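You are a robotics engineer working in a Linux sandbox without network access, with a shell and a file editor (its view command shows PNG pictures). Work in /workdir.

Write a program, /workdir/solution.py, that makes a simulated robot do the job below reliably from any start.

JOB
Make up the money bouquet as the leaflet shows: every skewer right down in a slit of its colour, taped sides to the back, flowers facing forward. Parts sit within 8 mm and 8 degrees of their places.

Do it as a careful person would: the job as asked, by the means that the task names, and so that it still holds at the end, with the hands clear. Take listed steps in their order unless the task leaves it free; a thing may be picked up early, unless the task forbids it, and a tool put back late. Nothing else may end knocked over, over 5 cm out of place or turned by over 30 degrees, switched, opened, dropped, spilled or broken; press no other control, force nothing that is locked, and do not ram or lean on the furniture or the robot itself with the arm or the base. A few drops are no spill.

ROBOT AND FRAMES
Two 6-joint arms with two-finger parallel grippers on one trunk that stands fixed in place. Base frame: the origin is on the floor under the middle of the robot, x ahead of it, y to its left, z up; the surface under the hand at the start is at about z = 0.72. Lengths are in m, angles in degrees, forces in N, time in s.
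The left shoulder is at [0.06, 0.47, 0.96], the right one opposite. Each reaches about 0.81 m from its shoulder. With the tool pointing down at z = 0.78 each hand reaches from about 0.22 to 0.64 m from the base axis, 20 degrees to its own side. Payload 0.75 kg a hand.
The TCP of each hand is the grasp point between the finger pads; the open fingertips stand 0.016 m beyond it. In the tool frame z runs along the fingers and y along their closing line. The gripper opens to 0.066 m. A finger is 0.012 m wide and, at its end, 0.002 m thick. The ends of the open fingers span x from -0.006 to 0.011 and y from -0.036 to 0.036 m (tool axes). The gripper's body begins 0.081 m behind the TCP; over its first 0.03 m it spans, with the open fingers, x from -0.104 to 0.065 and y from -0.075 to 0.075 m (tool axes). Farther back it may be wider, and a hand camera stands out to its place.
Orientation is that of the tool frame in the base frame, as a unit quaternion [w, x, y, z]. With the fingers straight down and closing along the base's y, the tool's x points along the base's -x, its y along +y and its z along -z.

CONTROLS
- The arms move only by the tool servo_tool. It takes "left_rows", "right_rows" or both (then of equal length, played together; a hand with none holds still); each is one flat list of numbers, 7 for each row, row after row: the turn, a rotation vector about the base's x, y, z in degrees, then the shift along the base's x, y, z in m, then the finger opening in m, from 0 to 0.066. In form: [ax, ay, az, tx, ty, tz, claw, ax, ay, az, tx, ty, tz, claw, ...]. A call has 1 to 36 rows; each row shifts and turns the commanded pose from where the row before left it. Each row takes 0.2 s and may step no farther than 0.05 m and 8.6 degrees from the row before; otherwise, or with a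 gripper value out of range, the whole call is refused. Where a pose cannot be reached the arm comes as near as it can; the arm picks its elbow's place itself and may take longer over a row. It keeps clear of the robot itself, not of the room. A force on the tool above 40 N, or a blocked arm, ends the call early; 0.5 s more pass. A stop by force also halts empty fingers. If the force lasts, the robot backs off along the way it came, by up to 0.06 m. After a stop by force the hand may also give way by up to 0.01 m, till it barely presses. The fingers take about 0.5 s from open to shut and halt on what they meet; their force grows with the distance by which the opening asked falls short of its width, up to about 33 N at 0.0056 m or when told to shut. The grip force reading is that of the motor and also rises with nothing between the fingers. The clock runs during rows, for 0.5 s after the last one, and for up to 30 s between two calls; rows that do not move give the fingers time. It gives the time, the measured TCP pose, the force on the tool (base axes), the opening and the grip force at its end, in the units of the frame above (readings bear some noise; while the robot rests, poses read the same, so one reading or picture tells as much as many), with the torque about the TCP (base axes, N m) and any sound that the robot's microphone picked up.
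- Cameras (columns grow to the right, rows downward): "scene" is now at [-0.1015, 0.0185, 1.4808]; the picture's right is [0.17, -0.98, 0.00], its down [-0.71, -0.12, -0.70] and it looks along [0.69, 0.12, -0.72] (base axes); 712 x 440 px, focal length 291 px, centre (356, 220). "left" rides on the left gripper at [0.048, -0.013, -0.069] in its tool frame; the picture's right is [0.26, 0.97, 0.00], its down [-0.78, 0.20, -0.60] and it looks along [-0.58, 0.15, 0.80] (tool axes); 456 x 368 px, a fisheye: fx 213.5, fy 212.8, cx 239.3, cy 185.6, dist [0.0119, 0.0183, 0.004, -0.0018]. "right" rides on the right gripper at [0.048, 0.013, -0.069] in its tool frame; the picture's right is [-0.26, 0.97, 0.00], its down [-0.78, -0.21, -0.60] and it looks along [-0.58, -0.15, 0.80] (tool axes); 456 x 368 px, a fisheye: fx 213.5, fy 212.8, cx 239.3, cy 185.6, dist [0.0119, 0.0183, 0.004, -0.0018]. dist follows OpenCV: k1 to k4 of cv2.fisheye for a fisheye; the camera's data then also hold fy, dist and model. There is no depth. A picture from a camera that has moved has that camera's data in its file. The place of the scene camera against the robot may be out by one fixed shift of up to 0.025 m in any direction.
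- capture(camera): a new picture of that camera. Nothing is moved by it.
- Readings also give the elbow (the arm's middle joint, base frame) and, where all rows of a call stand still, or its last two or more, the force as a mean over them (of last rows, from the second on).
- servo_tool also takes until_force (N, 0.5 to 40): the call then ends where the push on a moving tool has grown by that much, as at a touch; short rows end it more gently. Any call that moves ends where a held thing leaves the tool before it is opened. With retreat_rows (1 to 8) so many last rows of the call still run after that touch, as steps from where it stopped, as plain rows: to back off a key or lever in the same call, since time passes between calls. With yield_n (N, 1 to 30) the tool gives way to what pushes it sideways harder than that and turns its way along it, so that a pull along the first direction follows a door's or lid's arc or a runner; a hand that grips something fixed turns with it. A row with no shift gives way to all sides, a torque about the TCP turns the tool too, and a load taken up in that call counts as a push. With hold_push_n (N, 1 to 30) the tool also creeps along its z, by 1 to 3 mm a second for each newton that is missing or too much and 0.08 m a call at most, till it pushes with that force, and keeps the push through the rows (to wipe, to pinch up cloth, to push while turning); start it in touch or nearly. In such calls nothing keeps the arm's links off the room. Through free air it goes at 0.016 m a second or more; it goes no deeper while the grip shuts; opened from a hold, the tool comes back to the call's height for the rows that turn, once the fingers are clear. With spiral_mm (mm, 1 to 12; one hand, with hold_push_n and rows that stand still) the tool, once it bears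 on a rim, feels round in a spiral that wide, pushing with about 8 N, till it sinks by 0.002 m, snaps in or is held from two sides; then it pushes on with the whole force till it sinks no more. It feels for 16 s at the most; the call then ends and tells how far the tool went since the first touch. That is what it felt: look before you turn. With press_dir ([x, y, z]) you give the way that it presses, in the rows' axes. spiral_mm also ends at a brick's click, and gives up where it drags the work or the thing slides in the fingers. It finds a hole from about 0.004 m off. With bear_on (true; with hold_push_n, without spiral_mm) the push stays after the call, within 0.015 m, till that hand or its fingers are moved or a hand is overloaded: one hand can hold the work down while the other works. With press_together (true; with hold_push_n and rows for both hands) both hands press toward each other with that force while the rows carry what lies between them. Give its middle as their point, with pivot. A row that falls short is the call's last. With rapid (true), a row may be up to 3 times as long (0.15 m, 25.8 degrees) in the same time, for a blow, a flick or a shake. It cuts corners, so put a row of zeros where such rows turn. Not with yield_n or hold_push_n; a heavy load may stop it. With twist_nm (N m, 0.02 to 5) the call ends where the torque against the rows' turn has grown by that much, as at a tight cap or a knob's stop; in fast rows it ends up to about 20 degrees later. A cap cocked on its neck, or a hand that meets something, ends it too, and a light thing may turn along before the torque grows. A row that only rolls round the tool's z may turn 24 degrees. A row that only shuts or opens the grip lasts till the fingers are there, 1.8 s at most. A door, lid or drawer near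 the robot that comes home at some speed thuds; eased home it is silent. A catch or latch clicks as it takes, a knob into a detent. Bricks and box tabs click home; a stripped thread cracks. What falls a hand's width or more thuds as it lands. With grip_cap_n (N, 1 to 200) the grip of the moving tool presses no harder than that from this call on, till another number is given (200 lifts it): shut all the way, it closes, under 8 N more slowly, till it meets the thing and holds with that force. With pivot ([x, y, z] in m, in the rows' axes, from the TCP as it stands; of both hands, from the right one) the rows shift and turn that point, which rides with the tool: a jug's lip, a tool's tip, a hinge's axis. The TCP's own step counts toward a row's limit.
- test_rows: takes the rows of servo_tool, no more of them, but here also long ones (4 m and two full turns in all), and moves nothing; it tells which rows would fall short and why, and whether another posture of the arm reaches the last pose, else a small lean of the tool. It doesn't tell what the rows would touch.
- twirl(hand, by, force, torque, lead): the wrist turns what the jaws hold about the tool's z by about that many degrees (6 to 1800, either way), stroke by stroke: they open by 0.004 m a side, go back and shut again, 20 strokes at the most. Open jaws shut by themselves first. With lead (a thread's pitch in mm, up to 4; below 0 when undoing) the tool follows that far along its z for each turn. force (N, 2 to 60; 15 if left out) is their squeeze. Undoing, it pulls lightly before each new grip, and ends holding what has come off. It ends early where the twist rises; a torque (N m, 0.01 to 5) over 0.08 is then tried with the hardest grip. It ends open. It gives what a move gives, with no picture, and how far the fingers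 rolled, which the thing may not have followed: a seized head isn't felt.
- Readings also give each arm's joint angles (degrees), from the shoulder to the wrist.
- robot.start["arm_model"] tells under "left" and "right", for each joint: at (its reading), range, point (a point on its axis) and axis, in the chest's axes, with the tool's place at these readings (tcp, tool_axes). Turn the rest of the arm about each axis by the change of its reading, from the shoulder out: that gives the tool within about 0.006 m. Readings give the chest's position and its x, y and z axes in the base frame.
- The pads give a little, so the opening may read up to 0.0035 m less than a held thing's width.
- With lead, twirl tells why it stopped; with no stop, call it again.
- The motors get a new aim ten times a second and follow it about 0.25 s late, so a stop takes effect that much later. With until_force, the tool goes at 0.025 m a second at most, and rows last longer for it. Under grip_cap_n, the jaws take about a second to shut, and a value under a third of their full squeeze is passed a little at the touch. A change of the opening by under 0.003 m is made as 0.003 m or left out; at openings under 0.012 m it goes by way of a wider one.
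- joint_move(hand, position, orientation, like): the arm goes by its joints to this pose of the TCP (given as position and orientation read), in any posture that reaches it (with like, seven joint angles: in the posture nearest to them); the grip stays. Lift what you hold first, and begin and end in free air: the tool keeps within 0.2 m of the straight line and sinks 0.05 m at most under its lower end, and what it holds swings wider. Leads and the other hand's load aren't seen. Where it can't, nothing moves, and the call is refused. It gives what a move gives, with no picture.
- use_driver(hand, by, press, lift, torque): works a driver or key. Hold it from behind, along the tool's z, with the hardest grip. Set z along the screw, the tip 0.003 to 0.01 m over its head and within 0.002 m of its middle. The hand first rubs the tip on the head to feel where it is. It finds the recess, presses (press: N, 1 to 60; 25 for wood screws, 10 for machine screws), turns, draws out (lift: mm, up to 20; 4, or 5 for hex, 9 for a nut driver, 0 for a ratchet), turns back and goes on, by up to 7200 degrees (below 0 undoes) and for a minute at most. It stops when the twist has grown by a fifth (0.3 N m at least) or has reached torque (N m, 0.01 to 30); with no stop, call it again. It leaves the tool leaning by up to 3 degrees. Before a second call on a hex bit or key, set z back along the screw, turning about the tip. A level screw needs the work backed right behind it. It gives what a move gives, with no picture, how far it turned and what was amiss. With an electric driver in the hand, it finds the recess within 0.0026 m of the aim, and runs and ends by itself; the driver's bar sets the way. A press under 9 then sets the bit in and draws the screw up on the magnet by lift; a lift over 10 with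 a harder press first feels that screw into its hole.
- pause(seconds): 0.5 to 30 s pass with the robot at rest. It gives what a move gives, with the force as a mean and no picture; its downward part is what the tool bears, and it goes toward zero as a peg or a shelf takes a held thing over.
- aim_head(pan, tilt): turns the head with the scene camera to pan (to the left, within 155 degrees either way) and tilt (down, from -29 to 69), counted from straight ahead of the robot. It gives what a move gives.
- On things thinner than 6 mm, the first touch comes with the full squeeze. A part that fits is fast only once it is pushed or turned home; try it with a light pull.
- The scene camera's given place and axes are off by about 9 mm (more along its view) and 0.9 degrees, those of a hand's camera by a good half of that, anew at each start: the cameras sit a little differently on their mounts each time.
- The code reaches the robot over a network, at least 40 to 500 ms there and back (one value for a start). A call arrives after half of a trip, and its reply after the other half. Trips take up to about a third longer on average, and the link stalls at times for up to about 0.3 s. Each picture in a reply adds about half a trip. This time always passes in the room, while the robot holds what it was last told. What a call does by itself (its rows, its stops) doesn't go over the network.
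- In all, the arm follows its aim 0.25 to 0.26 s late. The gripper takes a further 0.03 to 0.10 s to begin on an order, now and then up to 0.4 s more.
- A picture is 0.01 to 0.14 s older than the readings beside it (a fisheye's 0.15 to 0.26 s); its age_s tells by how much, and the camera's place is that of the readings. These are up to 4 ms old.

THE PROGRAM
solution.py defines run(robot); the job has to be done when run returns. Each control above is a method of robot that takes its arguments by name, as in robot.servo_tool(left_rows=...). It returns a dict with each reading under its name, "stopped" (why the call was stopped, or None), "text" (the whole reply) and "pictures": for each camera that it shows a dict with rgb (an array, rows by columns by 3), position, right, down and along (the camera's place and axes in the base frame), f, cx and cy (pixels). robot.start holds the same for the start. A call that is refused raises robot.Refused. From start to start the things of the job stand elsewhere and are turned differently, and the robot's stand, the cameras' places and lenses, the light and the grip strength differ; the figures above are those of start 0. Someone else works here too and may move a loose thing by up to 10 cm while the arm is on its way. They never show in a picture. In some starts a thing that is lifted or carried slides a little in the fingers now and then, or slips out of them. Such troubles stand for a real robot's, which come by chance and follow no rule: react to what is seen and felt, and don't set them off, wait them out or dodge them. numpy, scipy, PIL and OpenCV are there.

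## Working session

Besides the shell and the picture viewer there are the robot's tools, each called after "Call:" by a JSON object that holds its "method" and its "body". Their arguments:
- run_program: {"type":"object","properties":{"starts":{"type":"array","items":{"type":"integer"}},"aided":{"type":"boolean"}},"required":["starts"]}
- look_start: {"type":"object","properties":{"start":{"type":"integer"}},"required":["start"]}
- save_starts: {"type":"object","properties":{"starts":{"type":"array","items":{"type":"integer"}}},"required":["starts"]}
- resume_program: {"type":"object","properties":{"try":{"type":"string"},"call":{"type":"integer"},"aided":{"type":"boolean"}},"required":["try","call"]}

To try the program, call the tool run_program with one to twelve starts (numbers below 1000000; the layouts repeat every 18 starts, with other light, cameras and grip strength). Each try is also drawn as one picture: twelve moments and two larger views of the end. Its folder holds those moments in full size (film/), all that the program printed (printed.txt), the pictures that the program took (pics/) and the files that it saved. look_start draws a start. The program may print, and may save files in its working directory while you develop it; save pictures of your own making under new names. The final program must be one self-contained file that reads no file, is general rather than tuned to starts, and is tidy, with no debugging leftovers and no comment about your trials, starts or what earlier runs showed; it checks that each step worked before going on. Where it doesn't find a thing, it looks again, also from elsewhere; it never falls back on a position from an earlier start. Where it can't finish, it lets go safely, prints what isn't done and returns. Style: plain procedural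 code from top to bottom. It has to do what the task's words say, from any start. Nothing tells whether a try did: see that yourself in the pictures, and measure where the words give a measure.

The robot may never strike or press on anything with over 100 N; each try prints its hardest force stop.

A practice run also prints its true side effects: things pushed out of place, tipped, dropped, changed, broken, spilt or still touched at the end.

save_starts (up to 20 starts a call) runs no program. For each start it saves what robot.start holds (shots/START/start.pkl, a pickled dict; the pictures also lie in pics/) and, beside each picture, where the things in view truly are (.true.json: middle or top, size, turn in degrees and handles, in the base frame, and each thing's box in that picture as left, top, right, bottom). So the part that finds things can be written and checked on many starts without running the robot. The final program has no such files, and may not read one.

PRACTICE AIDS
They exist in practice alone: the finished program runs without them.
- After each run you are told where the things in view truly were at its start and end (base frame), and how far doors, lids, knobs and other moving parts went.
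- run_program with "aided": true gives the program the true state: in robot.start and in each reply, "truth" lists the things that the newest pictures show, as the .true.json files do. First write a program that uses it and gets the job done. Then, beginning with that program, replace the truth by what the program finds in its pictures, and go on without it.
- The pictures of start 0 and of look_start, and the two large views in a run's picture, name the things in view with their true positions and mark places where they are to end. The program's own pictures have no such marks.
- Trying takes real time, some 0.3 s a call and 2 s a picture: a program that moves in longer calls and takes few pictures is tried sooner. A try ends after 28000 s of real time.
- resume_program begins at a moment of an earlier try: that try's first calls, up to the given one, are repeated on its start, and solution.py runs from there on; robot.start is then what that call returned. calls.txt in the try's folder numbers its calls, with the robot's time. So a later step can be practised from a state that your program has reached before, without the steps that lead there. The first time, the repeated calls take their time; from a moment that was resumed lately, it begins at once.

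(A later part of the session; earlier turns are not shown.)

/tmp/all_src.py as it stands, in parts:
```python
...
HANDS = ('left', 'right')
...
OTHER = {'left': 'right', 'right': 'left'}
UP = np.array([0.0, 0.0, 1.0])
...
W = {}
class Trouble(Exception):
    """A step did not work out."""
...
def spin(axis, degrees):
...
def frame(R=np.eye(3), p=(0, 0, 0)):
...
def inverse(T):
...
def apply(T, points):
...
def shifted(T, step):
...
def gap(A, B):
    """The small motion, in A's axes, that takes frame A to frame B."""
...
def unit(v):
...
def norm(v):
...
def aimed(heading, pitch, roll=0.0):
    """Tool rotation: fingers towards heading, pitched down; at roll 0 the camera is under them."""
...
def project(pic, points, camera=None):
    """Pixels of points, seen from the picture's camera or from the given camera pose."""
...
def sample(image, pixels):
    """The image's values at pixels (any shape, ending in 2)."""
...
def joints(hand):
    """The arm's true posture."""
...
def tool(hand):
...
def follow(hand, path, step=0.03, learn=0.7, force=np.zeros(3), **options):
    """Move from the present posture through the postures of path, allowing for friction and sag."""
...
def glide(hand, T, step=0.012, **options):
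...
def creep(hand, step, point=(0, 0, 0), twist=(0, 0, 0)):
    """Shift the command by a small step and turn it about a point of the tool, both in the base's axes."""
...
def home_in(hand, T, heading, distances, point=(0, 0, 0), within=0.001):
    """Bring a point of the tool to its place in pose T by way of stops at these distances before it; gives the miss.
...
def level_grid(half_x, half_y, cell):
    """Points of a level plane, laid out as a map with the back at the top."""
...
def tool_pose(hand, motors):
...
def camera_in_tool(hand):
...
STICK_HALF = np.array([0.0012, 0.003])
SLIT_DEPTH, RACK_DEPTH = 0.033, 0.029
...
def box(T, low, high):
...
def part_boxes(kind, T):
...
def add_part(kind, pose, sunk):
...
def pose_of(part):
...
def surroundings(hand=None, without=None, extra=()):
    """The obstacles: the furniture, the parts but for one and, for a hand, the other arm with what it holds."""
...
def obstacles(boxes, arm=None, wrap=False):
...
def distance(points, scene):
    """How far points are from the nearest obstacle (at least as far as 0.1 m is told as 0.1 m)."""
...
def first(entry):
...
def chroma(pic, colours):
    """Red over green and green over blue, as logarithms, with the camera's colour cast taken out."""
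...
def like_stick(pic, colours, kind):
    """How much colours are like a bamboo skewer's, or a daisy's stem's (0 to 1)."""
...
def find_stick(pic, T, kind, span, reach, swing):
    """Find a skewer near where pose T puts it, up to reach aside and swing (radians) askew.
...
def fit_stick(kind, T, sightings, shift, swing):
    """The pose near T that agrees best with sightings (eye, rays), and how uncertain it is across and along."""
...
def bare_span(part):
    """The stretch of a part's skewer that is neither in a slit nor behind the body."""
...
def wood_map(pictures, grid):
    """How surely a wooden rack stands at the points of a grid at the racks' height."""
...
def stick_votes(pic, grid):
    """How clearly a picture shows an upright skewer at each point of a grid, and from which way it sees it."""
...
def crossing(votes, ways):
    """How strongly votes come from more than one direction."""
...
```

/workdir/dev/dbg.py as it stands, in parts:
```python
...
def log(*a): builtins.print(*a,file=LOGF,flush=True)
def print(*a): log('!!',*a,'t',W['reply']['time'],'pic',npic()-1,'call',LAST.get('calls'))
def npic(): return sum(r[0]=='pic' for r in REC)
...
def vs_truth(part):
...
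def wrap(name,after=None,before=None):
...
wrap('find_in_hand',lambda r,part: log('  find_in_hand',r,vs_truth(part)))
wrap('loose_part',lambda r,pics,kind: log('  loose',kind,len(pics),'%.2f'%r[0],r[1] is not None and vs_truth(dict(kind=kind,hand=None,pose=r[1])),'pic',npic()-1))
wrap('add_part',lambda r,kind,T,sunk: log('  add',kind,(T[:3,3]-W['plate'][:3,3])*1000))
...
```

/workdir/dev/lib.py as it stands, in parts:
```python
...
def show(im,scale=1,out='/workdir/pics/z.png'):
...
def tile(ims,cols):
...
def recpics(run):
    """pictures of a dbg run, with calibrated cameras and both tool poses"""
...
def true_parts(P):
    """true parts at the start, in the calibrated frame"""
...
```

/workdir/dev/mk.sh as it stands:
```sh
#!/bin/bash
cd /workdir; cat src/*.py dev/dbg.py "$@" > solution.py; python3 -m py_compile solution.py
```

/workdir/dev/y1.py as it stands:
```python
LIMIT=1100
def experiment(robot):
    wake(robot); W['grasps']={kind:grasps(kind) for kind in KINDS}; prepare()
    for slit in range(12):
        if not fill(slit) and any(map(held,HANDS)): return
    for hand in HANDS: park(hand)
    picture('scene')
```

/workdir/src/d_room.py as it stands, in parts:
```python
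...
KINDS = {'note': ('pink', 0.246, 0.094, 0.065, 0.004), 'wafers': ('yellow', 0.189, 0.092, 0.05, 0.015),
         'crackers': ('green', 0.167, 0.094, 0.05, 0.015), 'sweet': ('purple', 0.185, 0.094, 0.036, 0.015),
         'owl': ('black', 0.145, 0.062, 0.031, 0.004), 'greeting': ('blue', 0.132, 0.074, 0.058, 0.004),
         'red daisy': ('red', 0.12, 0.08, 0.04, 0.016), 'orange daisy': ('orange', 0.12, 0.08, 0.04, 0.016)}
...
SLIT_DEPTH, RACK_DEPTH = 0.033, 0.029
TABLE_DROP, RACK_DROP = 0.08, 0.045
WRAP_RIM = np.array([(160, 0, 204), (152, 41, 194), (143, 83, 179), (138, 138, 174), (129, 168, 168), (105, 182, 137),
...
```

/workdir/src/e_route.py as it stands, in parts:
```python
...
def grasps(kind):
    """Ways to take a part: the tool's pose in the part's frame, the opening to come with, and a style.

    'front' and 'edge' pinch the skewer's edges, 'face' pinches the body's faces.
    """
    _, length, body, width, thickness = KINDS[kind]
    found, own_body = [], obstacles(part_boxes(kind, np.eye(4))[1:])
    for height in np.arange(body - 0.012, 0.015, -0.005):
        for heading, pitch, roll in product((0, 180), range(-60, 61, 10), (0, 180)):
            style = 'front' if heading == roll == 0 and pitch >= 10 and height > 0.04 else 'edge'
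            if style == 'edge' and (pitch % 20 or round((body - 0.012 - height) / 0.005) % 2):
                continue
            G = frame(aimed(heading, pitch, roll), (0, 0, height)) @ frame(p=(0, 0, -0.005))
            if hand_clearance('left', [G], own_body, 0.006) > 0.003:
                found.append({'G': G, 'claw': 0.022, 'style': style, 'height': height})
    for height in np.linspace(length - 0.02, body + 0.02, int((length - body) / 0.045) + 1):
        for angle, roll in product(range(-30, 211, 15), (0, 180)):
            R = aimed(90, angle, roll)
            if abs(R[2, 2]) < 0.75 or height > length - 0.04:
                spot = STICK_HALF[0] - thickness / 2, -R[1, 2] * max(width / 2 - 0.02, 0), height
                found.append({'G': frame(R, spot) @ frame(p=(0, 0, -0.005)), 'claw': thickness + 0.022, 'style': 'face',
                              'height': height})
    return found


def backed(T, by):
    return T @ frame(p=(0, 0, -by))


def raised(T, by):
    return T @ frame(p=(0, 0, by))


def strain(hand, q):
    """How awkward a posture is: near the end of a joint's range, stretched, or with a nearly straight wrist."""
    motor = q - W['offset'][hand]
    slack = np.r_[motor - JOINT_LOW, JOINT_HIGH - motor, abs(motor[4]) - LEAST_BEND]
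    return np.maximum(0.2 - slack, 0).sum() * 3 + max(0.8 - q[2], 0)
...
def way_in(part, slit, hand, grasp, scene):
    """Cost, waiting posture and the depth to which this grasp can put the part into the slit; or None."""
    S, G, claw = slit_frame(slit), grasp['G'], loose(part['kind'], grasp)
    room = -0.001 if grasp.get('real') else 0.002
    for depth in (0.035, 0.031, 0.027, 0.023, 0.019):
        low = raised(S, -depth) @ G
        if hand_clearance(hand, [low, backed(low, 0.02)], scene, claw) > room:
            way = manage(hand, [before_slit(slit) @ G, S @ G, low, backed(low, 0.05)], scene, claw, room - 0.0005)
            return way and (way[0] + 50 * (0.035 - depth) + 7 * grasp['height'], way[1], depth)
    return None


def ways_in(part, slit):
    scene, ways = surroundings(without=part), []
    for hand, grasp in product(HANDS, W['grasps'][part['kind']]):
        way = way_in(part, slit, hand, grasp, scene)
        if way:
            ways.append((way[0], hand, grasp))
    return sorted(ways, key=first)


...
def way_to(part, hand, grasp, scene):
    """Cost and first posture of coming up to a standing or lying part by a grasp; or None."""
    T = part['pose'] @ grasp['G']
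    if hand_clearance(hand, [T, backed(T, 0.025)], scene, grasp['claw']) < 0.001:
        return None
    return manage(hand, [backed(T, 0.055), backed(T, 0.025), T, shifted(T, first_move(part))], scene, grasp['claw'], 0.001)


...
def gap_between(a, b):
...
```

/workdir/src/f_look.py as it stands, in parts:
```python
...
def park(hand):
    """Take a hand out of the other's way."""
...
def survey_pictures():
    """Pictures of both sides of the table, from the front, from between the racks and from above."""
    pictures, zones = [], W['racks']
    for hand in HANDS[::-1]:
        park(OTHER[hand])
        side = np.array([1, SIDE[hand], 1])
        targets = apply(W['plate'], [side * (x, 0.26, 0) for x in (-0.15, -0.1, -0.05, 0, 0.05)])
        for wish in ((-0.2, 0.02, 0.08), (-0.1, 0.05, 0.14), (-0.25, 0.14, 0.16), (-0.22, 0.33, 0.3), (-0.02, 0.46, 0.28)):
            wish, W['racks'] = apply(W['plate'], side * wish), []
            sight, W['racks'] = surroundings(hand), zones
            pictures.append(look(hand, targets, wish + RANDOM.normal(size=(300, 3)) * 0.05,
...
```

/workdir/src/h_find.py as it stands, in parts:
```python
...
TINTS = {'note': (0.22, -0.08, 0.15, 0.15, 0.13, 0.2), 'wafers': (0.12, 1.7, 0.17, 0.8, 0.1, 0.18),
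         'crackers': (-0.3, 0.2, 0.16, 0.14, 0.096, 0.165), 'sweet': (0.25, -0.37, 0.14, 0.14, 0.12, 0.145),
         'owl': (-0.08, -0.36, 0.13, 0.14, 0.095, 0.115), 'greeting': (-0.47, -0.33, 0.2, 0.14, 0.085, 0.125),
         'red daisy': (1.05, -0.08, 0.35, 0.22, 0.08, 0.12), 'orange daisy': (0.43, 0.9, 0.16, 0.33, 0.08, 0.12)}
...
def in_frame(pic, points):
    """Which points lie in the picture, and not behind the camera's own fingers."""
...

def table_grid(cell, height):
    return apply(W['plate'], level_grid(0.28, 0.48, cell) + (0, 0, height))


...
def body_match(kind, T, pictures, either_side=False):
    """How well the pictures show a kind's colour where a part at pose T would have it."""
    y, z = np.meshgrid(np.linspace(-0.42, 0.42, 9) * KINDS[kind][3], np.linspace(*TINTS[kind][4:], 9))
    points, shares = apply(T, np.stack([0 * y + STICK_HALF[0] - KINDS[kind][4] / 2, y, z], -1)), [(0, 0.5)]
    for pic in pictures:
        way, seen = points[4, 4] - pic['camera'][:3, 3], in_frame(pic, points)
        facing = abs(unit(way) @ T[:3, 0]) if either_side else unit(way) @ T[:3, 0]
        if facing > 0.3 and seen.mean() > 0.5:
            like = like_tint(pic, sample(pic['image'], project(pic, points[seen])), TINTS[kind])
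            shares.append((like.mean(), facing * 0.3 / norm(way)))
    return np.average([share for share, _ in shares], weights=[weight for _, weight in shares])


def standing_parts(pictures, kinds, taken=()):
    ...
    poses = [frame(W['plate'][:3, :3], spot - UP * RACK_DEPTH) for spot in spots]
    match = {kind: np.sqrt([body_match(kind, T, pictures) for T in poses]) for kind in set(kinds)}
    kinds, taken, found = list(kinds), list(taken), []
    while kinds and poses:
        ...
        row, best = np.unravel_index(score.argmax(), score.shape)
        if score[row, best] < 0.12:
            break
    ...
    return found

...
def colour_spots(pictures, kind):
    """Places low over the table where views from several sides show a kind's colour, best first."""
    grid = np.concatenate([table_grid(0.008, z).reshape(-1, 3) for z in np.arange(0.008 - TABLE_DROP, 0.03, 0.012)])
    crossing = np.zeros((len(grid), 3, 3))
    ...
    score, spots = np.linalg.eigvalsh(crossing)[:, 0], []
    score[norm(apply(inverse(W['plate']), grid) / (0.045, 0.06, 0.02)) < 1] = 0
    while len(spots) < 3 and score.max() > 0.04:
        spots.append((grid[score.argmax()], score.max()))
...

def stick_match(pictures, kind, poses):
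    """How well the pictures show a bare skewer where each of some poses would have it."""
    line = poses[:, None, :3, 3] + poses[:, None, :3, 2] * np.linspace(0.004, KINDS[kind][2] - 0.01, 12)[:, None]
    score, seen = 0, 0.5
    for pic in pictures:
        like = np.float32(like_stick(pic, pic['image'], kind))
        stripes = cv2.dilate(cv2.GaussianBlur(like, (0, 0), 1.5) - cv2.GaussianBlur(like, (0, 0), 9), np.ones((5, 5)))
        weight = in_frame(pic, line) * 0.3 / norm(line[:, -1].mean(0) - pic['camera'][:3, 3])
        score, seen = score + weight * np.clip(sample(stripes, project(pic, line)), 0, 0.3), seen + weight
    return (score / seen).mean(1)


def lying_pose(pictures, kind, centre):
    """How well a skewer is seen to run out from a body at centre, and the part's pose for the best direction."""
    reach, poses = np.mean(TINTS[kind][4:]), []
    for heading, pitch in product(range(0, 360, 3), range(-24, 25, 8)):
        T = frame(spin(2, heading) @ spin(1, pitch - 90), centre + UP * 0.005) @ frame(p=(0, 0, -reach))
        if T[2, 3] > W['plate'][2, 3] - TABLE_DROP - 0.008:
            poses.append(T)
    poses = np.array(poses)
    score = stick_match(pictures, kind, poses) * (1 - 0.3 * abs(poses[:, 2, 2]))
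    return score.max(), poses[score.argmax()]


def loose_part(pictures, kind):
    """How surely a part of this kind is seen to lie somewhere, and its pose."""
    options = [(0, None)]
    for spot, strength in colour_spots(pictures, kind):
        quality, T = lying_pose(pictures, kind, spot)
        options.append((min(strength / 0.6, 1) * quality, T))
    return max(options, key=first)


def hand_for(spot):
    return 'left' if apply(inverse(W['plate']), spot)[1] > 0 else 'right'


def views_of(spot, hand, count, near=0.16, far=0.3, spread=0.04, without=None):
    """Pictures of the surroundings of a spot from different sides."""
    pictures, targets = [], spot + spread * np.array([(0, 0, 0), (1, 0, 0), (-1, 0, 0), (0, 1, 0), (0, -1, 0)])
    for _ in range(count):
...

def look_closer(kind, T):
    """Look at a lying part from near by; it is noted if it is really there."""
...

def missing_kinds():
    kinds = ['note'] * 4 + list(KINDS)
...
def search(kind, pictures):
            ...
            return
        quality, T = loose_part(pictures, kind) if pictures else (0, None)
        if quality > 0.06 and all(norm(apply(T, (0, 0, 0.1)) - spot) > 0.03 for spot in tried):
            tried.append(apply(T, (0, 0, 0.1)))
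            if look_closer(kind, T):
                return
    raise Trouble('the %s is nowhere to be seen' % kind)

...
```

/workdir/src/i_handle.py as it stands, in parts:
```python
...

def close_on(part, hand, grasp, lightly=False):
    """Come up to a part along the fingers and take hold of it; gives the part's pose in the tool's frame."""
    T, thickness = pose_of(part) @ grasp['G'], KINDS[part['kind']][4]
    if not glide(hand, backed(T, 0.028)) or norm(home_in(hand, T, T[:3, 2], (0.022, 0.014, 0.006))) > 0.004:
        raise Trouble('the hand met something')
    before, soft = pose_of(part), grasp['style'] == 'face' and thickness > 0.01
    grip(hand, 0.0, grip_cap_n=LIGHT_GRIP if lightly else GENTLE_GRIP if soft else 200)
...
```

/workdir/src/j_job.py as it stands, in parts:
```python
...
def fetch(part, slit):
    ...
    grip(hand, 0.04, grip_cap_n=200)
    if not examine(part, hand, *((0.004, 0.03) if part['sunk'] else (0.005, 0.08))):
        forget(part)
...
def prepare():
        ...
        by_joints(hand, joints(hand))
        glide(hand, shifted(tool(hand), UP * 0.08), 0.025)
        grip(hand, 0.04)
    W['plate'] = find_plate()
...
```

View /workdir/pics/z.png

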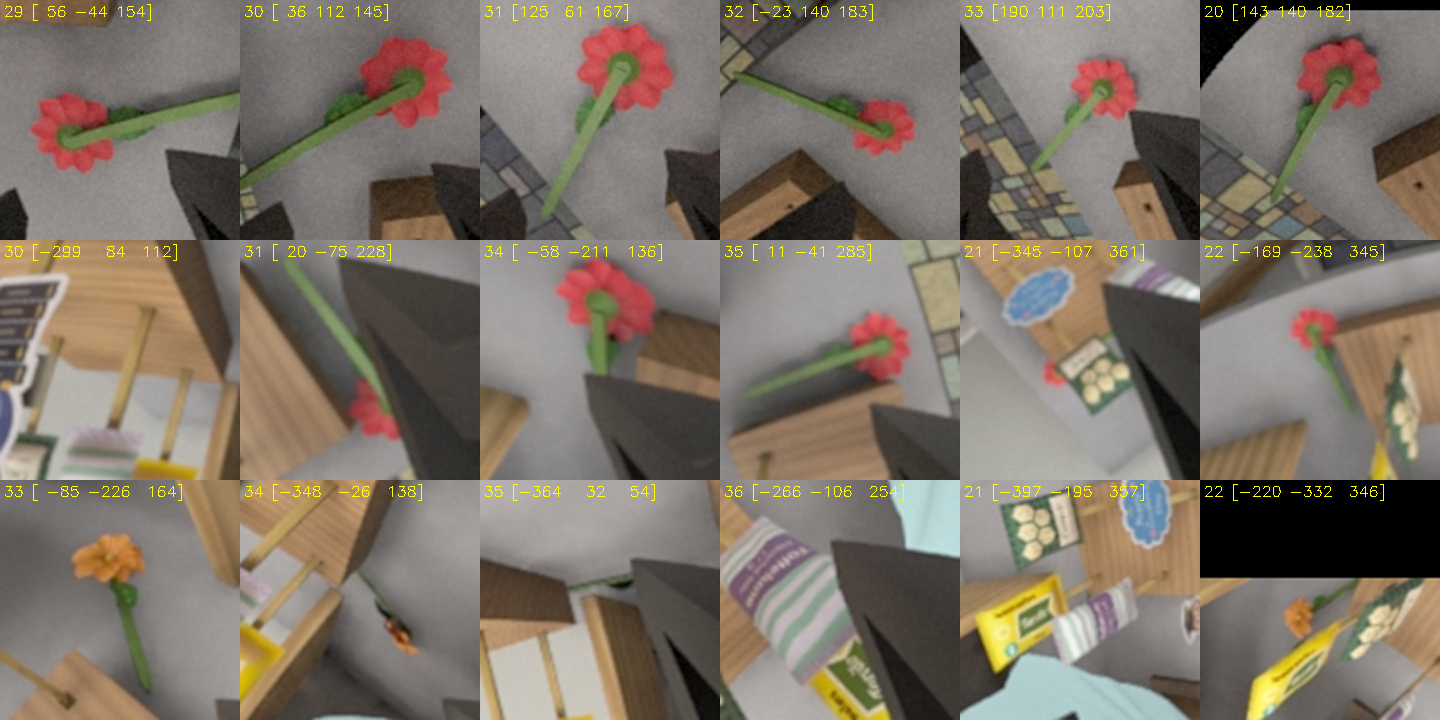

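```bash
cd /workdir && export OPENBLAS_NUM_THREADS=1 && rm -f .gitignore && mkdir -p bak && cat > dev/ed.py <<'E'
def sub(f,a,b,n=1):
    f='/workdir/src/'+f if '/' not in f else f
    s=open(f).read(); assert s.count(a)>=1,(f,a); assert n==0 or s.count(a)==1,('many',f,a); open(f,'w').write(s.replace(a,b))
def cut(f,a,b,new):
    f='/workdir/src/'+f if '/' not in f else f
    s=open(f).read(); i=s.index(a); j=s.index(b,i) if b else len(s); open(f,'w').write(s[:i]+new+s[j:])
E
python3 - <<'E'
exec(open('dev/ed.py').read())
sub('j_job.py',"        glide(hand, shifted(tool(hand), UP * 0.08), 0.025)\n","        follow(hand, [joints(hand) - (0, 0.22, 0, 0, 0, 0)], learn=0)\n")
sub('d_room.py','TABLE_DROP, RACK_DROP = 0.08, 0.045','TABLE_DROP, RACK_DROP = 0.078, 0.044')
sub('h_find.py','level_grid(0.28, 0.48, cell)','level_grid(0.28, half_width, cell)')
sub('h_find.py','def table_grid(cell, height):','def table_grid(cell, height, half_width=0.36):')
sub('h_find.py',"""    match = {kind: np.sqrt([body_match(kind, T, pictures) for T in poses]) for kind in set(kinds)}
""","""    match = {kind: np.sqrt([body_match(kind, T, pictures) for T in poses]) for kind in KINDS if 'daisy' not in kind}
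    match = {kind: match[kind] - 0.4 * np.max([match[other] for other in match if other != kind], 0) for kind in match}
""")
sub('h_find.py','score[row, best] < 0.12','score[row, best] < 0.09')
sub('h_find.py','table_grid(0.008, z).reshape','table_grid(0.008, z, 0.44).reshape')
sub('h_find.py','len(spots) < 3 and score.max() > 0.04','len(spots) < 6 and score.max() > 0.015')
cut('h_find.py','def stick_match','def hand_for','''def stick_match(pictures, kind, poses):
    """How well the best few pictures show a bare skewer where each of some poses would have it."""
    line = poses[:, None, :3, 3] + poses[:, None, :3, 2] * np.linspace(0.004, KINDS[kind][2] - 0.01, 12)[:, None]
    scores = []
    for pic in pictures:
        if ('stripes', kind) not in pic:
            like = np.float32(like_stick(pic, pic['image'], kind))
            pic['stripes', kind] = cv2.dilate(cv2.GaussianBlur(like, (0, 0), 1.5) - cv2.GaussianBlur(like, (0, 0), 9), np.ones((5, 5)))
        scores.append((np.clip(sample(pic['stripes', kind], project(pic, line)), 0, 0.3) * in_frame(pic, line)).mean(1))
    return np.sort(scores, 0)[-3:].mean(0)


def lying_pose(pictures, kind, centre):
    """How well a skewer is seen to run out from a body at centre, and the part's pose, taped side up, that fits best."""
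    reach, poses = np.mean(TINTS[kind][4:]), []
    for heading, pitch, height in product(range(0, 360, 3), range(-24, 25, 8), (-0.006, 0.006)):
        T = frame(spin(2, heading) @ spin(1, pitch - 90), centre + UP * height) @ frame(p=(0, 0, -reach))
        if T[2, 3] > W['plate'][2, 3] - TABLE_DROP - 0.008:
            poses.append(T)
    poses = np.array(poses)
    score = stick_match(pictures, kind, poses) * (1 - 0.3 * abs(poses[:, 2, 2]))
    return score.max(), poses[score.argmax()]


def loose_parts(pictures, kind):
    """Where a part of this kind may lie: how surely it is seen and its pose, best first."""
    options = []
    for spot, strength in colour_spots(pictures, kind):
        quality, T = lying_pose(pictures, kind, spot)
        options.append((min(strength / 0.15, 1) ** 0.5 * quality, T))
    return sorted(options, key=first, reverse=True)


def taped_side_seen(pictures, kind, T):
    """How clearly the skewer is seen to run on over the body of a lying part."""
    y, z = np.meshgrid(np.linspace(-0.006, 0.006, 9), KINDS[kind][2] + np.linspace(0.007, 0.018, 6))
    points = apply(T, np.stack([0 * y, y, z], -1))
    return np.median([like_stick(pic, sample(pic['image'], project(pic, points)), kind).mean(0).max()
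                      for pic in pictures if in_frame(pic, points).all()] or [0])


''')
open('dev/lv.py','w').write('''"""lv.py RUN kind a b: loose-part detection"""
exec(open('/workdir/dev/lib.py').read()); np.set_printoptions(precision=0)
P=recpics(sys.argv[1]); tp=true_parts(P); 
for p in P[:20]:
    if p['name']!='scene': p['camera']=tool_pose(p['name'],p['extra']['motors'][p['name']])@camera_in_tool(p['name'])
for arg in sys.argv[2:]:
    kind,a,b=arg.split(','); kind=[k for k in KINDS if k.startswith(kind)][0]; q=[q for q in tp if q['kind']==kind][0]; pics=[p for p in P[int(a):int(b)] if p['name']!='scene']; t0=time.time()
    print(sys.argv[1],arg,*['| %.2f %s %s tape %.2f'%(s,np.degrees(gap(q['pose'],T)[:2]),(apply(T,(0,0,.06))-apply(q['pose'],(0,0,.06)))*1000,taped_side_seen(pics,kind,T)) for s,T in loose_parts(pics,kind)[:2]],'%.1fs'%(time.time()-t0))
''')
E
python3 dev/sv.py 016_start0 016_start7 025_start2 025_start6 025_start7 2>&1 | cut -c1-250; python3 dev/lv.py 025_start2 red,0,29 red,29,32 or,0,29;  python3 dev/lv.py 025_start6 red,0,28 red,0,32 red,0,36 or,0,28; python3 dev/lv.py 025_start7 red,0,28 red,28,31 or,0,31 or,0,35;
```

```text
016_start0 28 0.9s
   note 2 (0.76) note 3 (0.67) note 1 (0.66) gree 3 (0.62) note 1 (0.73) swee 3 (0.63) note 2 (0.66) wafe 2 (0.47) owl 3 (0.49) crac 2 (0.32)
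   rack [-166. -328.] [ 114. -200.]
   rack [-166.  212.] [114. 304.]
016_start7 27 0.9s
   note 6 (0.69) note 8 (0.73) note 6 (0.73) note 5 (0.65) gree 5 (0.52) swee 3 (0.52) note 6 (0.53) wafe 3 (0.36) owl 5 (0.37) crac 3 (0.27)
   rack [-170. -326.] [ 122. -202.]
   rack [-170.  210.] [114. 304.]
025_start2 28 1.3s
   note 2 (0.65) note 4 (0.68) note 3 (0.71) note 1 (0.66) note 4 (0.59) gree 3 (0.55) swee 3 (0.47) wafe 2 (0.39) owl 4 (0.42) crac 0 (0.36)
   rack [-166. -326.] [ 118. -204.]
   rack [-170.  210.] [114. 302.]
025_start6 27 0.9s
   note 7 (0.69) note 4 (0.63) note 4 (0.65) note 1 (0.63) swee 2 (0.53) note 15 (0.68) gree 4 (0.42) owl 7 (0.37) wafe 3 (0.31) crac 3 (0.28)
   rack [-168. -324.] [ 114. -200.]
   rack [-168.  212.] [116. 308.]
025_start7 27 1.0s
   note 7 (0.64) note 9 (0.65) note 6 (0.57) note 2 (0.53) swee 5 (0.52) gree 3 (0.46) wafe 4 (0.40) owl 4 (0.39) note 36 (0.47) crac 571 (0.31)
   rack [-166. -326.] [ 120. -200.]
   rack [-168.  206.] [114. 298.]
025_start2 red,0,29 | 0.30 [-9.  0.] [  5.  -3. -13.] tape 0.13 | 0.27 [15. 16.] [-1. 15. 23.] tape 0.41 1.0s
025_start2 red,29,32 | 0.27 [-9.  0.] [-3. -3. -1.] tape 0.15 | 0.04 [12. 24.] [-1. 10. 30.] tape 0.00 0.1s
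025_start2 or,0,29 | 0.30 [-5.  0.] [ -2.   4. -13.] tape 0.05 | 0.17 [ 4. 24.] [ 5. -5. 18.] tape 0.00 1.0s
025_start6 red,0,28 | 0.07 [-61.   7.] [-13. 551.  89.] tape 0.02 | 0.05 [-19.   8.] [-16. -15.   5.] tape 0.00 0.8s
025_start6 red,0,32 | 0.21 [-10.   0.] [ -6.  -5. -13.] tape 0.00 | 0.07 [-61.   7.] [-13. 551.  89.] tape 0.02 0.8s
025_start6 red,0,36 | 0.30 [-10.   0.] [ -6.  -5. -13.] tape 0.00 | 0.08 [-28.  24.] [-20. -20.  18.] tape 0.00 0.9s
025_start6 or,0,28 | 0.29 [10.  0.] [  0.   5. -13.] tape 0.00 | 0.22 [ 1. 16.] [ 6. -8. 23.] tape 0.05 0.9s
025_start7 red,0,28 | 0.29 [-11.  -8.] [ 7.  0. -8.] tape 0.00 | 0.25 [16. 24.] [ -7. -11.   6.] tape 0.15 0.8s
025_start7 red,28,31 | 0.26 [13.  0.] [-8.  1. -1.] tape 0.43 0.1s
025_start7 or,0,31 | 0.23 [ 91. -19.] [-81. -41. 111.] tape 0.03 | 0.05 [177.  -0.] [-44. -59.  70.] tape 0.02 0.8s
025_start7 or,0,35 | 0.25 [ 99. -17.] [-75. -39. 111.] tape 0.03 | 0.14 [-178.   -0.] [ -2.   2. -13.] tape 0.02 0.9s
```

```bash
cd /workdir && export OPENBLAS_NUM_THREADS=1 && cat > dev/sv2.py <<'E'
exec(open('/workdir/dev/lib.py').read()); np.set_printoptions(precision=0)
run=sys.argv[1]
P=recpics(run); n=next((i for i,p in enumerate(P) if p['extra'].get('parts')),len(P)); P=P[:n]; tp=true_parts(P); pictures=[p for p in P if p['name']!='scene']
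for p in pictures: p['camera']=tool_pose(p['name'],p['extra']['motors'][p['name']])@camera_in_tool(p['name'])
grid = table_grid(0.002, -RACK_DROP)
wood = ndimage.grey_closing(wood_map(pictures, grid[::2, ::2]), 7).repeat(2, 0).repeat(2, 1)[:grid.shape[0], :grid.shape[1]]
votes, ways = map(np.array, zip(*[stick_votes(pic, grid) for pic in pictures])); st=crossing(votes,ways)
im=np.dstack([np.sqrt(np.maximum(st,0))*255]*3); im[...,2]=np.maximum(im[...,2],(wood>0.15)*90)
pk=(st==ndimage.maximum_filter(st,11))&(st>0.1)&(wood>0.15)
for i,j in sorted(zip(*np.nonzero(pk)),key=lambda ij:-st[ij])[:22]:
    spot=grid[i,j]; q=min(tp,key=lambda q:norm(q['pose'][:2,3]-spot[:2])); T=frame(W['plate'][:3,:3],spot-UP*RACK_DEPTH)
    print(' %.2f'%st[i,j],(spot-W['plate'][:3,3])[:2]*1000,q['kind'],(spot-q['pose'][:3,3])[:2]*1000,np.array([100*body_match(k,T,pictures)**0.5 for k in list(KINDS)[:6]]))
small=[cv2.resize(p['rgb'],None,fx=0.7,fy=0.7) for p in pictures[-10:]]
show(tile(small,5)); show(im,2,'/workdir/pics/z2.png')
E
python3 dev/sv2.py 025_start7
```

```text
 1.12 [  16. -230.] sweet [-1. -5.] [32. 10. 10. 52.  2.  0.]
 0.96 [ 100. -227.] wafers [ 3. -2.] [15. 40. 22.  0.  2.  2.]
 0.88 [ -66. -226.] owl [-4. -1.] [28.  9.  8.  2. 39. 15.]
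 0.85 [  58. -296.] crackers [-0.  4.] [26. 10. 24. 25.  3.  0.]
 0.75 [ -24. -300.] greeting [-3.  0.] [25.  9.  4.  1. 17. 46.]
 0.67 [102. 237.] note [5. 2.] [57.  7. 27.  4.  3.  2.]
 0.60 [  70. -253.] wafers [-27. -28.] [21. 20. 11. 19.  2.  1.]
 0.58 [  78. -223.] wafers [-19.   2.] [13. 31. 17.  0.  1.  2.]
 0.53 [-140.  235.] note [3. 0.] [ 0.  6. 31.  7.  1.  0.]
 0.46 [-16. 240.] note [7. 5.] [65.  8. 25.  6.  1.  0.]
 0.46 [ 42. 284.] note [6. 4.] [64.  8. 18.  7.  1.  0.]
 0.43 [-82. 281.] note [2. 1.] [53.  8. 13.  6.  1.  0.]
 0.43 [-48.  60.] red daisy [43. 79.] [17.  4. 27.  1.  2.  5.]
 0.42 [-17.  80.] red daisy [73. 99.] [12.  2. 29.  0.  2.  3.]
 0.42 [ 68. 246.] note [-29.  11.] [50. 10. 14.  3.  2.  1.]
 0.37 [  72. -237.] wafers [-25. -12.] [18. 28. 13.  8.  2.  1.]
 0.34 [  78. -281.] crackers [20. 19.] [25. 15. 18. 23.  2.  1.]
 0.34 [  88. -295.] crackers [30.  5.] [27.  9. 21. 23.  2.  1.]
 0.26 [-68.  37.] red daisy [23. 55.] [21.  6. 21.  5.  9.  6.]
 0.25 [-58. 224.] note [-35. -11.] [47. 11. 23.  1.  2.  0.]
 0.24 [-60.   0.] red daisy [31. 19.] [15.  6. 21.  8.  6.  9.]
 0.23 [  90. -277.] crackers [32. 23.] [24. 13. 14. 20.  2.  1.]
```

View /workdir/pics/z.png

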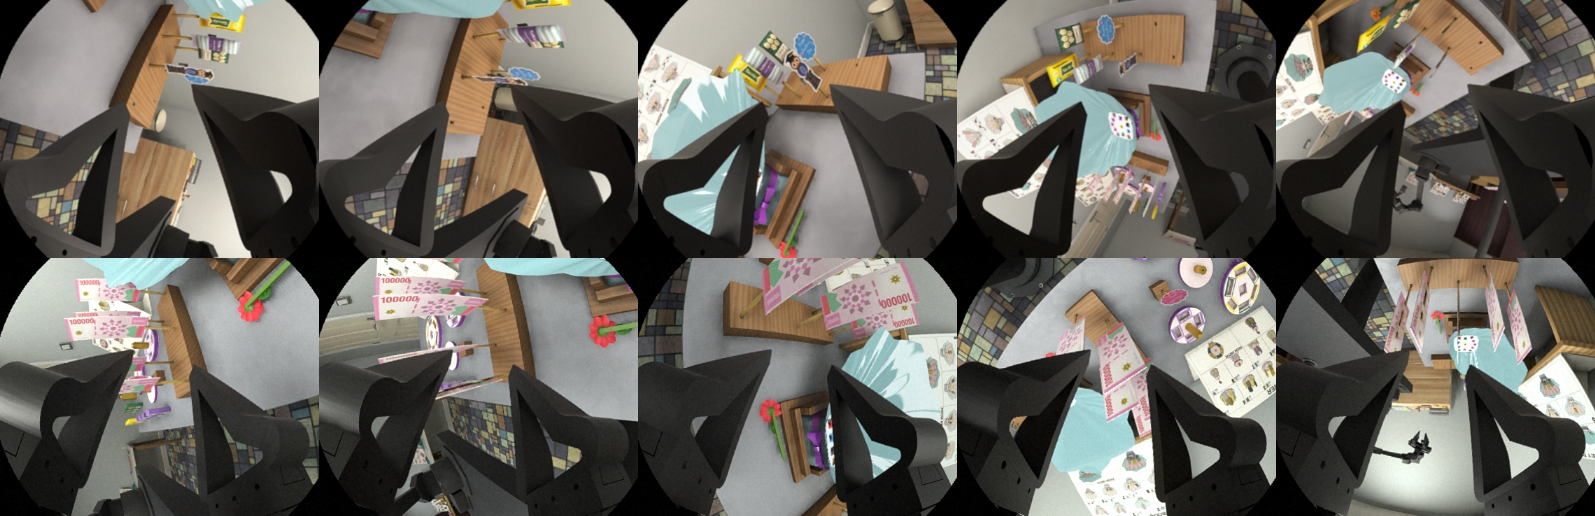

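```bash
cd /workdir && export OPENBLAS_NUM_THREADS=1 && python3 - <<'E'
exec(open('/workdir/dev/lib.py').read())
ims=[]
for run in ('016_start0','025_start2','025_start6','025_start7'):
    P=recpics(run); tp=true_parts(P); pics=[p for p in P[:29] if p['name']!='scene']
    for p in pics: p['camera']=tool_pose(p['name'],p['extra']['motors'][p['name']])@camera_in_tool(p['name'])
    q=[q for q in tp if q['kind']=='crackers'][0]; T=q['pose']
    y,z=np.meshgrid(np.linspace(0.035,-0.035,70),np.linspace(0.175,0.085,90)); X=apply(T,np.stack([0*y-0.006,y,z],-1)); k=0
    for p in pics[::-1]:
        way=unit(X[45,35]-p['camera'][:3,3])
        if way[0]>0.3 and in_frame(p,X).mean()>0.8 and k<4:
            c=sample(p['image'],project(p,X)); a,b=chroma(p,c); k+=1
            ims.append(np.hstack([255*(c/255)**0.7,np.dstack([np.clip(-a*400,0,255),np.clip(b*400,0,255),0*a])]))
            g=(a<-0.15)&(b>0.05); print(run,g.mean().round(2),np.percentile(a[g],[20,50,80]).round(2) if g.any() else '',np.percentile(b[g],[20,50,80]).round(2) if g.any() else '')
show(tile(ims,4),2)
E
```

```text
016_start0 0.0 [-0.16 -0.16 -0.15] [0.12 0.12 0.16]
016_start0 0.11 [-0.33 -0.27 -0.21] [0.16 0.21 0.25]
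016_start0 0.13 [-0.32 -0.26 -0.19] [0.17 0.2  0.25]
016_start0 0.06 [-0.2  -0.17 -0.16] [0.06 0.08 0.15]
025_start2 0.11 [-0.32 -0.26 -0.19] [0.17 0.23 0.28]
025_start2 0.1 [-0.3  -0.25 -0.18] [0.18 0.22 0.25]
025_start2 0.16 [-0.26 -0.21 -0.17] [0.18 0.21 0.25]
025_start2 0.09 [-0.26 -0.22 -0.18] [0.19 0.24 0.28]
025_start6 0.06 [-0.27 -0.22 -0.17] [0.16 0.22 0.25]
025_start6 0.07 [-0.26 -0.23 -0.18] [0.19 0.21 0.23]
025_start6 0.0  
025_start6 0.02 [-0.21 -0.19 -0.17] [0.18 0.21 0.23]
025_start7 0.1 [-0.29 -0.25 -0.19] [0.2  0.24 0.27]
025_start7 0.09 [-0.27 -0.23 -0.18] [0.21 0.23 0.26]
025_start7 0.02 [-0.23 -0.2  -0.17] [0.2  0.22 0.24]
025_start7 0.03 [-0.22 -0.19 -0.16] [0.19 0.22 0.24]
```

View /workdir/pics/z.png

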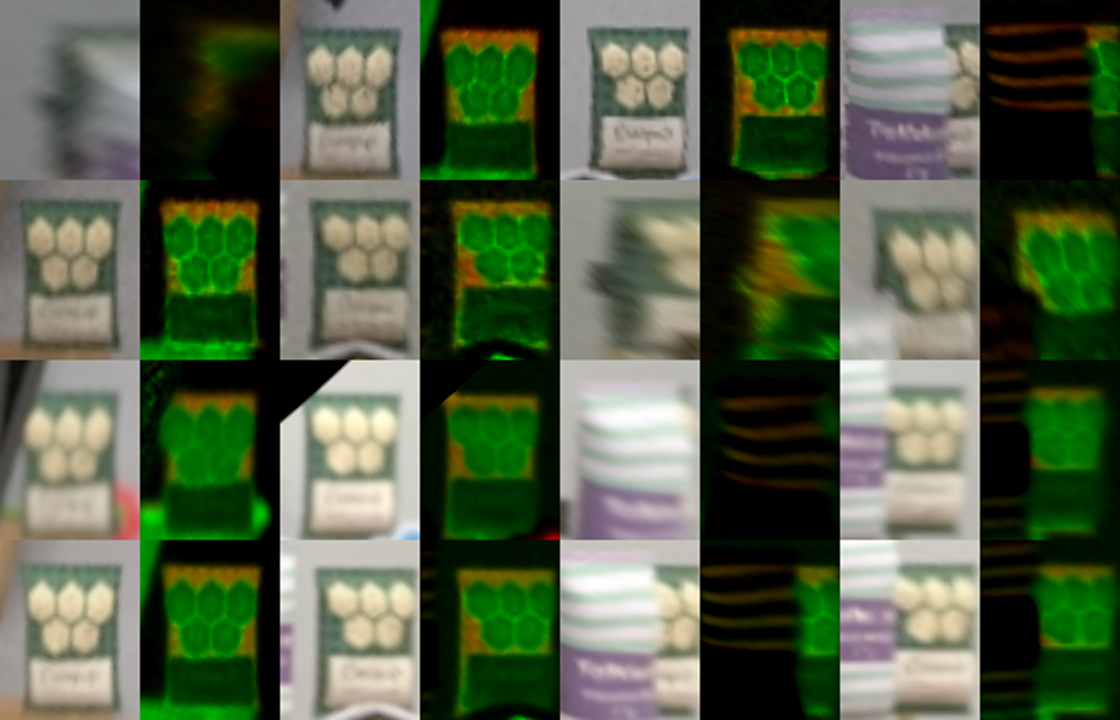

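```bash
cd /workdir && export OPENBLAS_NUM_THREADS=1 && python3 - <<'E'
exec(open('dev/ed.py').read())
sub('h_find.py',"'crackers': (-0.3, 0.2, 0.16, 0.14, 0.096, 0.165)","'crackers': (-0.04, 0.27, 0.2, 0.09, 0.126, 0.163)")
sub('h_find.py',"""        facing = abs(unit(way) @ T[:3, 0]) if either_side else unit(way) @ T[:3, 0]
        if facing > 0.3 and seen.mean() > 0.5:""","""        facing = abs(unit(way) @ T[:3, 0]) if either_side or kind == 'note' else unit(way) @ T[:3, 0]
        if facing > 0.15 and seen.mean() > 0.3:""")
sub('h_find.py',"facing * 0.3 / norm(way)","facing * seen.mean() * 0.3 / norm(way)")
sub('h_find.py',"[(0, 0.5)]","[(0, 0.25)]")
sub('f_look.py',"[side * (x, 0.26, 0) for x in (-0.15, -0.1, -0.05, 0, 0.05)]","[side * (x, 0.26, z) for x in (-0.14, -0.05, 0.05) for z in (-0.03, 0.05)]")
sub('h_find.py',"""    score[norm(apply(inverse(W['plate']), grid) / (0.045, 0.06, 0.02)) < 1] = 0
""","""    known = [box(W['plate'], (-0.03, -0.05, -0.01), (0.04, 0.05, 0))] + [part_boxes(part['kind'], pose_of(part))[1] for part in W['parts']]
    score[distance(grid, obstacles(known)) < 0.012] = 0
""")
cut('h_find.py','def look_closer','def missing_kinds','''def settle_pose(pictures, kind, T):
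    """A lying part's pose, refined on its skewer and with the right side up; None if the pictures do not bear it out."""
    span = bare_span({'kind': kind, 'sunk': 0})
    for reach, swing in ((0.014, 0.3), (0.005, 0.08)):
        sightings = [(pic['camera'][:3, 3], find_stick(pic, T, kind, span, reach, swing)) for pic in pictures]
        sightings = [(eye, ways) for eye, ways in sightings if ways]
        if len(sightings) < 2:
            return None
        T = fit_stick(kind, T, sightings, reach / 2, swing / 2)[0]
    if body_match(kind, T, pictures, True) < 0.04 * ('daisy' in kind):
        return None
    return T if taped_side_seen(pictures, kind, T) > 0.25 else T @ frame(spin(2, 180))


def look_closer(kind, T):
    """Look at a lying part from near by; it is noted if it is really there."""
    spot = apply(T, (0, 0, 0.07)) + UP * 0.01
    park(OTHER[hand_for(spot)])
    pictures = views_of(spot, hand_for(spot), 3, 0.15, 0.28, 0.035)
    for guess in [T] + [guess for quality, guess in loose_parts(pictures, kind)[:1] if quality > 0.08]:
        T = settle_pose(pictures, kind, guess)
        if T is not None:
            add_part(kind, T, 0)
            return True
    return False


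''')
sub('h_find.py',"""        quality, T = loose_part(pictures, kind) if pictures else (0, None)
        if quality > 0.06 and all(norm(apply(T, (0, 0, 0.1)) - spot) > 0.03 for spot in tried):
            tried.append(apply(T, (0, 0, 0.1)))
            if look_closer(kind, T):
                return
""","""        for quality, T in loose_parts(pictures, kind)[:2]:
            if quality > 0.1 and sum(norm(apply(T, (0, 0, 0.1)) - spot) < 0.03 for spot in tried) < 2:
                tried.append(apply(T, (0, 0, 0.1)))
                if look_closer(kind, T):
                    return
""")
sub('h_find.py',"    for spot, strength in colour_spots(pictures, kind):","    for spot, strength in colour_spots(pictures, kind) if len(pictures) > 1 else []:")
# grasps at the very fingertips
sub('e_route.py','''    return found


def backed''','''    return found


def tip_grasps(kind):
    """Ways to pinch, with the very fingertips, a skewer that lies flat on something."""
    found = []
    for height, heading, pitch, roll in product(np.arange(0.015, KINDS[kind][2] - 0.02, 0.012), (0, 180), range(-40, 41, 10), (0, 180)):
        R = aimed(heading, pitch, roll)
        corner = max([(x, 0, 0.016) for x in (-0.003, 0.01)], key=lambda end: (R @ end)[0] * np.sign(R[0, 2]))
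        G = frame(R, np.array([STICK_HALF[0] * np.sign(R[0, 2]), 0, height]) - R @ corner)
        found.append({'G': G, 'claw': 0.022, 'style': 'tips', 'height': height})
    return found


def backed''')
sub('e_route.py',"""    T = part['pose'] @ grasp['G']
    if hand_clearance""","""    T = shifted(part['pose'] @ grasp['G'], UP * 0.007 * (grasp['style'] == 'tips'))
    if hand_clearance""")
sub('e_route.py',"""    scene, ways = surroundings(without=part), []
    for hand, grasp in product(HANDS, W['grasps'][part['kind']]):
        way = way_to(part, hand, grasp, scene)
        if way:
            ways.append((way[0] + 0.5 * sum(gap_between(grasp, tried) < 0.02 for tried in part['tried']), hand, grasp))
""","""    scene, ways = surroundings(without=part), []
    for hand, grasp in product(HANDS, W['grasps'][part['kind']] + ([] if part['sunk'] else tip_grasps(part['kind']))):
        way = way_to(part, hand, grasp, scene)
        if way:
            failed = sum(gap_between(grasp, tried) < 0.02 for tried in part['tried'])
            ways.append((way[0] + 0.5 * failed + (grasp['style'] == 'tips') * (2 - abs(grasp['G'][0, 2])), hand, grasp))
""")
sub('e_route.py',"7 * grasp['height'], way[1], depth)","7 * grasp['height'] + 2 * (grasp['style'] == 'tips'), way[1], depth)")
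sub('i_handle.py',"""    if not glide(hand, backed(T, 0.028)) or norm(home_in(hand, T, T[:3, 2], (0.022, 0.014, 0.006))) > 0.004:
        raise Trouble('the hand met something')
""","""    heading, short = (-UP, 0.005) if grasp['style'] == 'tips' else (T[:3, 2], 0)
    if (not glide(hand, shifted(T, -0.028 * heading))
            or norm(home_in(hand, shifted(T, -short * heading), heading, (0.022, 0.014, 0.006))) > 0.004):
        raise Trouble('the hand met something')
    if short:
        touch_down(hand)
""")
sub('i_handle.py','''def close_on(''','''def touch_down(hand):
    """Lower the fingertips till they rest lightly on what is under them."""
    height = tool(hand)[2, 3]
    for count in range(1, 8):
        creep(hand, UP * -0.002)
        if tool(hand)[2, 3] > height - 0.002 * count + 0.005:
            return


def close_on(''')
s=open('dev/dbg.py').read()
s=s.replace("wrap('loose_part',lambda r,pics,kind: log('  loose',kind,len(pics),'%.2f'%r[0],r[1] is not None and vs_truth(dict(kind=kind,hand=None,pose=r[1])),'pic',npic()-1))",
"wrap('loose_parts',lambda r,pics,kind: log('  loose',kind,len(pics),*['%.2f %s'%(q,(apply(T,(0,0,0.1))-W['plate'][:3,3])*1000) for q,T in r[:2]],'pic',npic()-1))\nwrap('settle_pose',lambda r,pics,kind,T: log('  settle',r is not None and ('down' if r[2,0]>0 else 'UP','tape %.2f body %.2f'%(taped_side_seen(pics,kind,r),body_match(kind,r,pics,True)),vs_truth(dict(kind=kind,hand=None,pose=r)))))")
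open('dev/dbg.py','w').write(s)
s=open('dev/lv.py').read()
s=s[:s.index("    print(sys.argv[1]")]+'''    for s,T in loose_parts(pics,kind)[:2]:
        near=sorted([p for p in pics if in_frame(p,apply(T,[(0,0,0),(0,0,.1)])).all()],key=lambda p:norm(p['camera'][:3,3]-T[:3,3]))[:3]; U=settle_pose(near,kind,T)
        print(sys.argv[1],arg,'%.2f'%s,(apply(T,(0,0,.06))-apply(q['pose'],(0,0,.06)))*1000,U is not None and (np.degrees(gap(q['pose'],U)[:3]),(apply(U,(0,0,.06))-apply(q['pose'],(0,0,.06)))*1000,'tape %.2f body %.2f'%(taped_side_seen(near,kind,U),body_match(kind,U,near,True))))
'''
s=s.replace("tp=true_parts(P); ","tp=true_parts(P); W['parts']=[q for q in tp if q['sunk']]")
open('dev/lv.py','w').write(s)
E
python3 dev/sv.py 016_start0 016_start7 025_start2 025_start6 025_start7 2>&1 | grep -v rack| cut -c1-250; python3 dev/lv.py 025_start2 red,0,29 red,29,32 or,0,29;  python3 dev/lv.py 025_start6 red,0,32 red,0,36 or,0,28; python3 dev/lv.py 025_start7 red,0,28 red,28,31 or,0,31 or,0,35;
```

```text
016_start0 28 0.9s
   note 3 (0.67) note 1 (0.77) note 1 (0.67) note 2 (0.78) gree 3 (0.63) swee 3 (0.65) note 2 (0.69) crac 2 (0.55) wafe 2 (0.49) owl 3 (0.47)
016_start7 27 0.9s
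   note 6 (0.68) note 6 (0.73) note 8 (0.75) note 6 (0.59) crac 3 (0.63) note 5 (0.68) gree 5 (0.52) swee 3 (0.54) wafe 3 (0.37) owl 5 (0.34)
025_start2 28 1.4s
   note 4 (0.72) note 2 (0.69) note 4 (0.68) note 1 (0.68) note 3 (0.75) crac 0 (0.63) gree 3 (0.56) swee 3 (0.52) owl 4 (0.42) wafe 2 (0.42)
025_start6 27 0.9s
   note 7 (0.72) note 4 (0.69) note 4 (0.68) note 1 (0.64) crac 3 (0.58) swee 2 (0.55) note 15 (0.70) gree 4 (0.43) owl 7 (0.36) wafe 3 (0.33)
025_start7 27 1.1s
   note 9 (0.67) note 7 (0.67) note 3 (0.61) note 6 (0.57) note 2 (0.60) swee 5 (0.54) crac 4 (0.49) gree 3 (0.47) wafe 4 (0.40) owl 4 (0.34)
025_start2 red,0,29 0.30 [  5.  -3. -13.] (array([-3., -9.,  1.]), array([-3., -0., -8.]), 'tape 0.85 body 0.41')
025_start2 red,0,29 0.27 [-1. 15. 23.] (array([ 6., 18.,  4.]), array([-8.,  8., 21.]), 'tape 0.92 body 0.23')
025_start2 red,29,32 0.27 [-3. -3. -1.] (array([-0.,  1., -0.]), array([-5.,  1., -1.]), 'tape 0.96 body 0.41')
025_start2 red,29,32 0.04 [-1. 10. 30.] (array([0., 2., 3.]), array([-5.,  1., -1.]), 'tape 0.95 body 0.41')
025_start2 or,0,29 0.30 [ -2.   4. -13.] (array([ 0., -3.,  0.]), array([-3.,  0., -4.]), 'tape 0.87 body 0.37')
025_start2 or,0,29 0.17 [ 5. -5. 18.] (array([ 0., -2.,  1.]), array([-3.,  0., -4.]), 'tape 0.88 body 0.36')
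025_start6 red,0,32 0.21 [ -6.  -5. -13.] False
025_start6 red,0,32 0.06 [  3. 560.  83.] False
025_start6 red,0,36 0.30 [ -6.  -5. -13.] (array([  0., -13.,   1.]), array([-0., -3., -4.]), 'tape 0.76 body 0.30')
025_start6 red,0,36 0.08 [-20. -20.  18.] (array([ 37.,  21., 165.]), array([  1., -20.,  31.]), 'tape 0.00 body 0.08')
025_start6 or,0,28 0.29 [  0.   5. -13.] (array([ 2., -6., -1.]), array([ -2.,   6., -14.]), 'tape 0.77 body 0.30')
025_start6 or,0,28 0.22 [ 6. -8. 23.] (array([-0., 12.,  0.]), array([ 2., -7., 21.]), 'tape 0.35 body 0.25')
025_start7 red,0,28 0.29 [ 7.  0. -8.] (array([-2., -5.,  1.]), array([ 1.,  1., -7.]), 'tape 0.84 body 0.38')
025_start7 red,0,28 0.25 [ -7. -11.   6.] (array([-2., -4.,  3.]), array([ 0.,  1., -6.]), 'tape 0.80 body 0.36')
025_start7 red,28,31 0.26 [-8.  1. -1.] (array([-0.,  0.,  0.]), array([-3., -1., -2.]), 'tape 0.63 body 0.39')
025_start7 or,0,31 0.23 [-81. -41. 111.] (array([ -35., -104.,  106.]), array([-58., -62., 106.]), 'tape 0.01 body 0.04')
025_start7 or,0,31 0.05 [-44. -59.  70.] False
025_start7 or,0,35 0.25 [-75. -39. 111.] False
025_start7 or,0,35 0.14 [ -2.   2. -13.] False
```

```bash
cd /workdir && python3 - <<'E'
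exec(open('dev/ed.py').read())
sub('h_find.py',"< 0.04 * ('daisy' in kind)","< 0.12 * ('daisy' in kind)")
sub('j_job.py',"((0.004, 0.03) if part['sunk']","((0.006, 0.03) if part['sunk']")
E
sed -i 's/^LIMIT=.*/LIMIT=2400/' dev/y1.py; dev/mk.sh dev/y1.py
```

```text
(no output)
```

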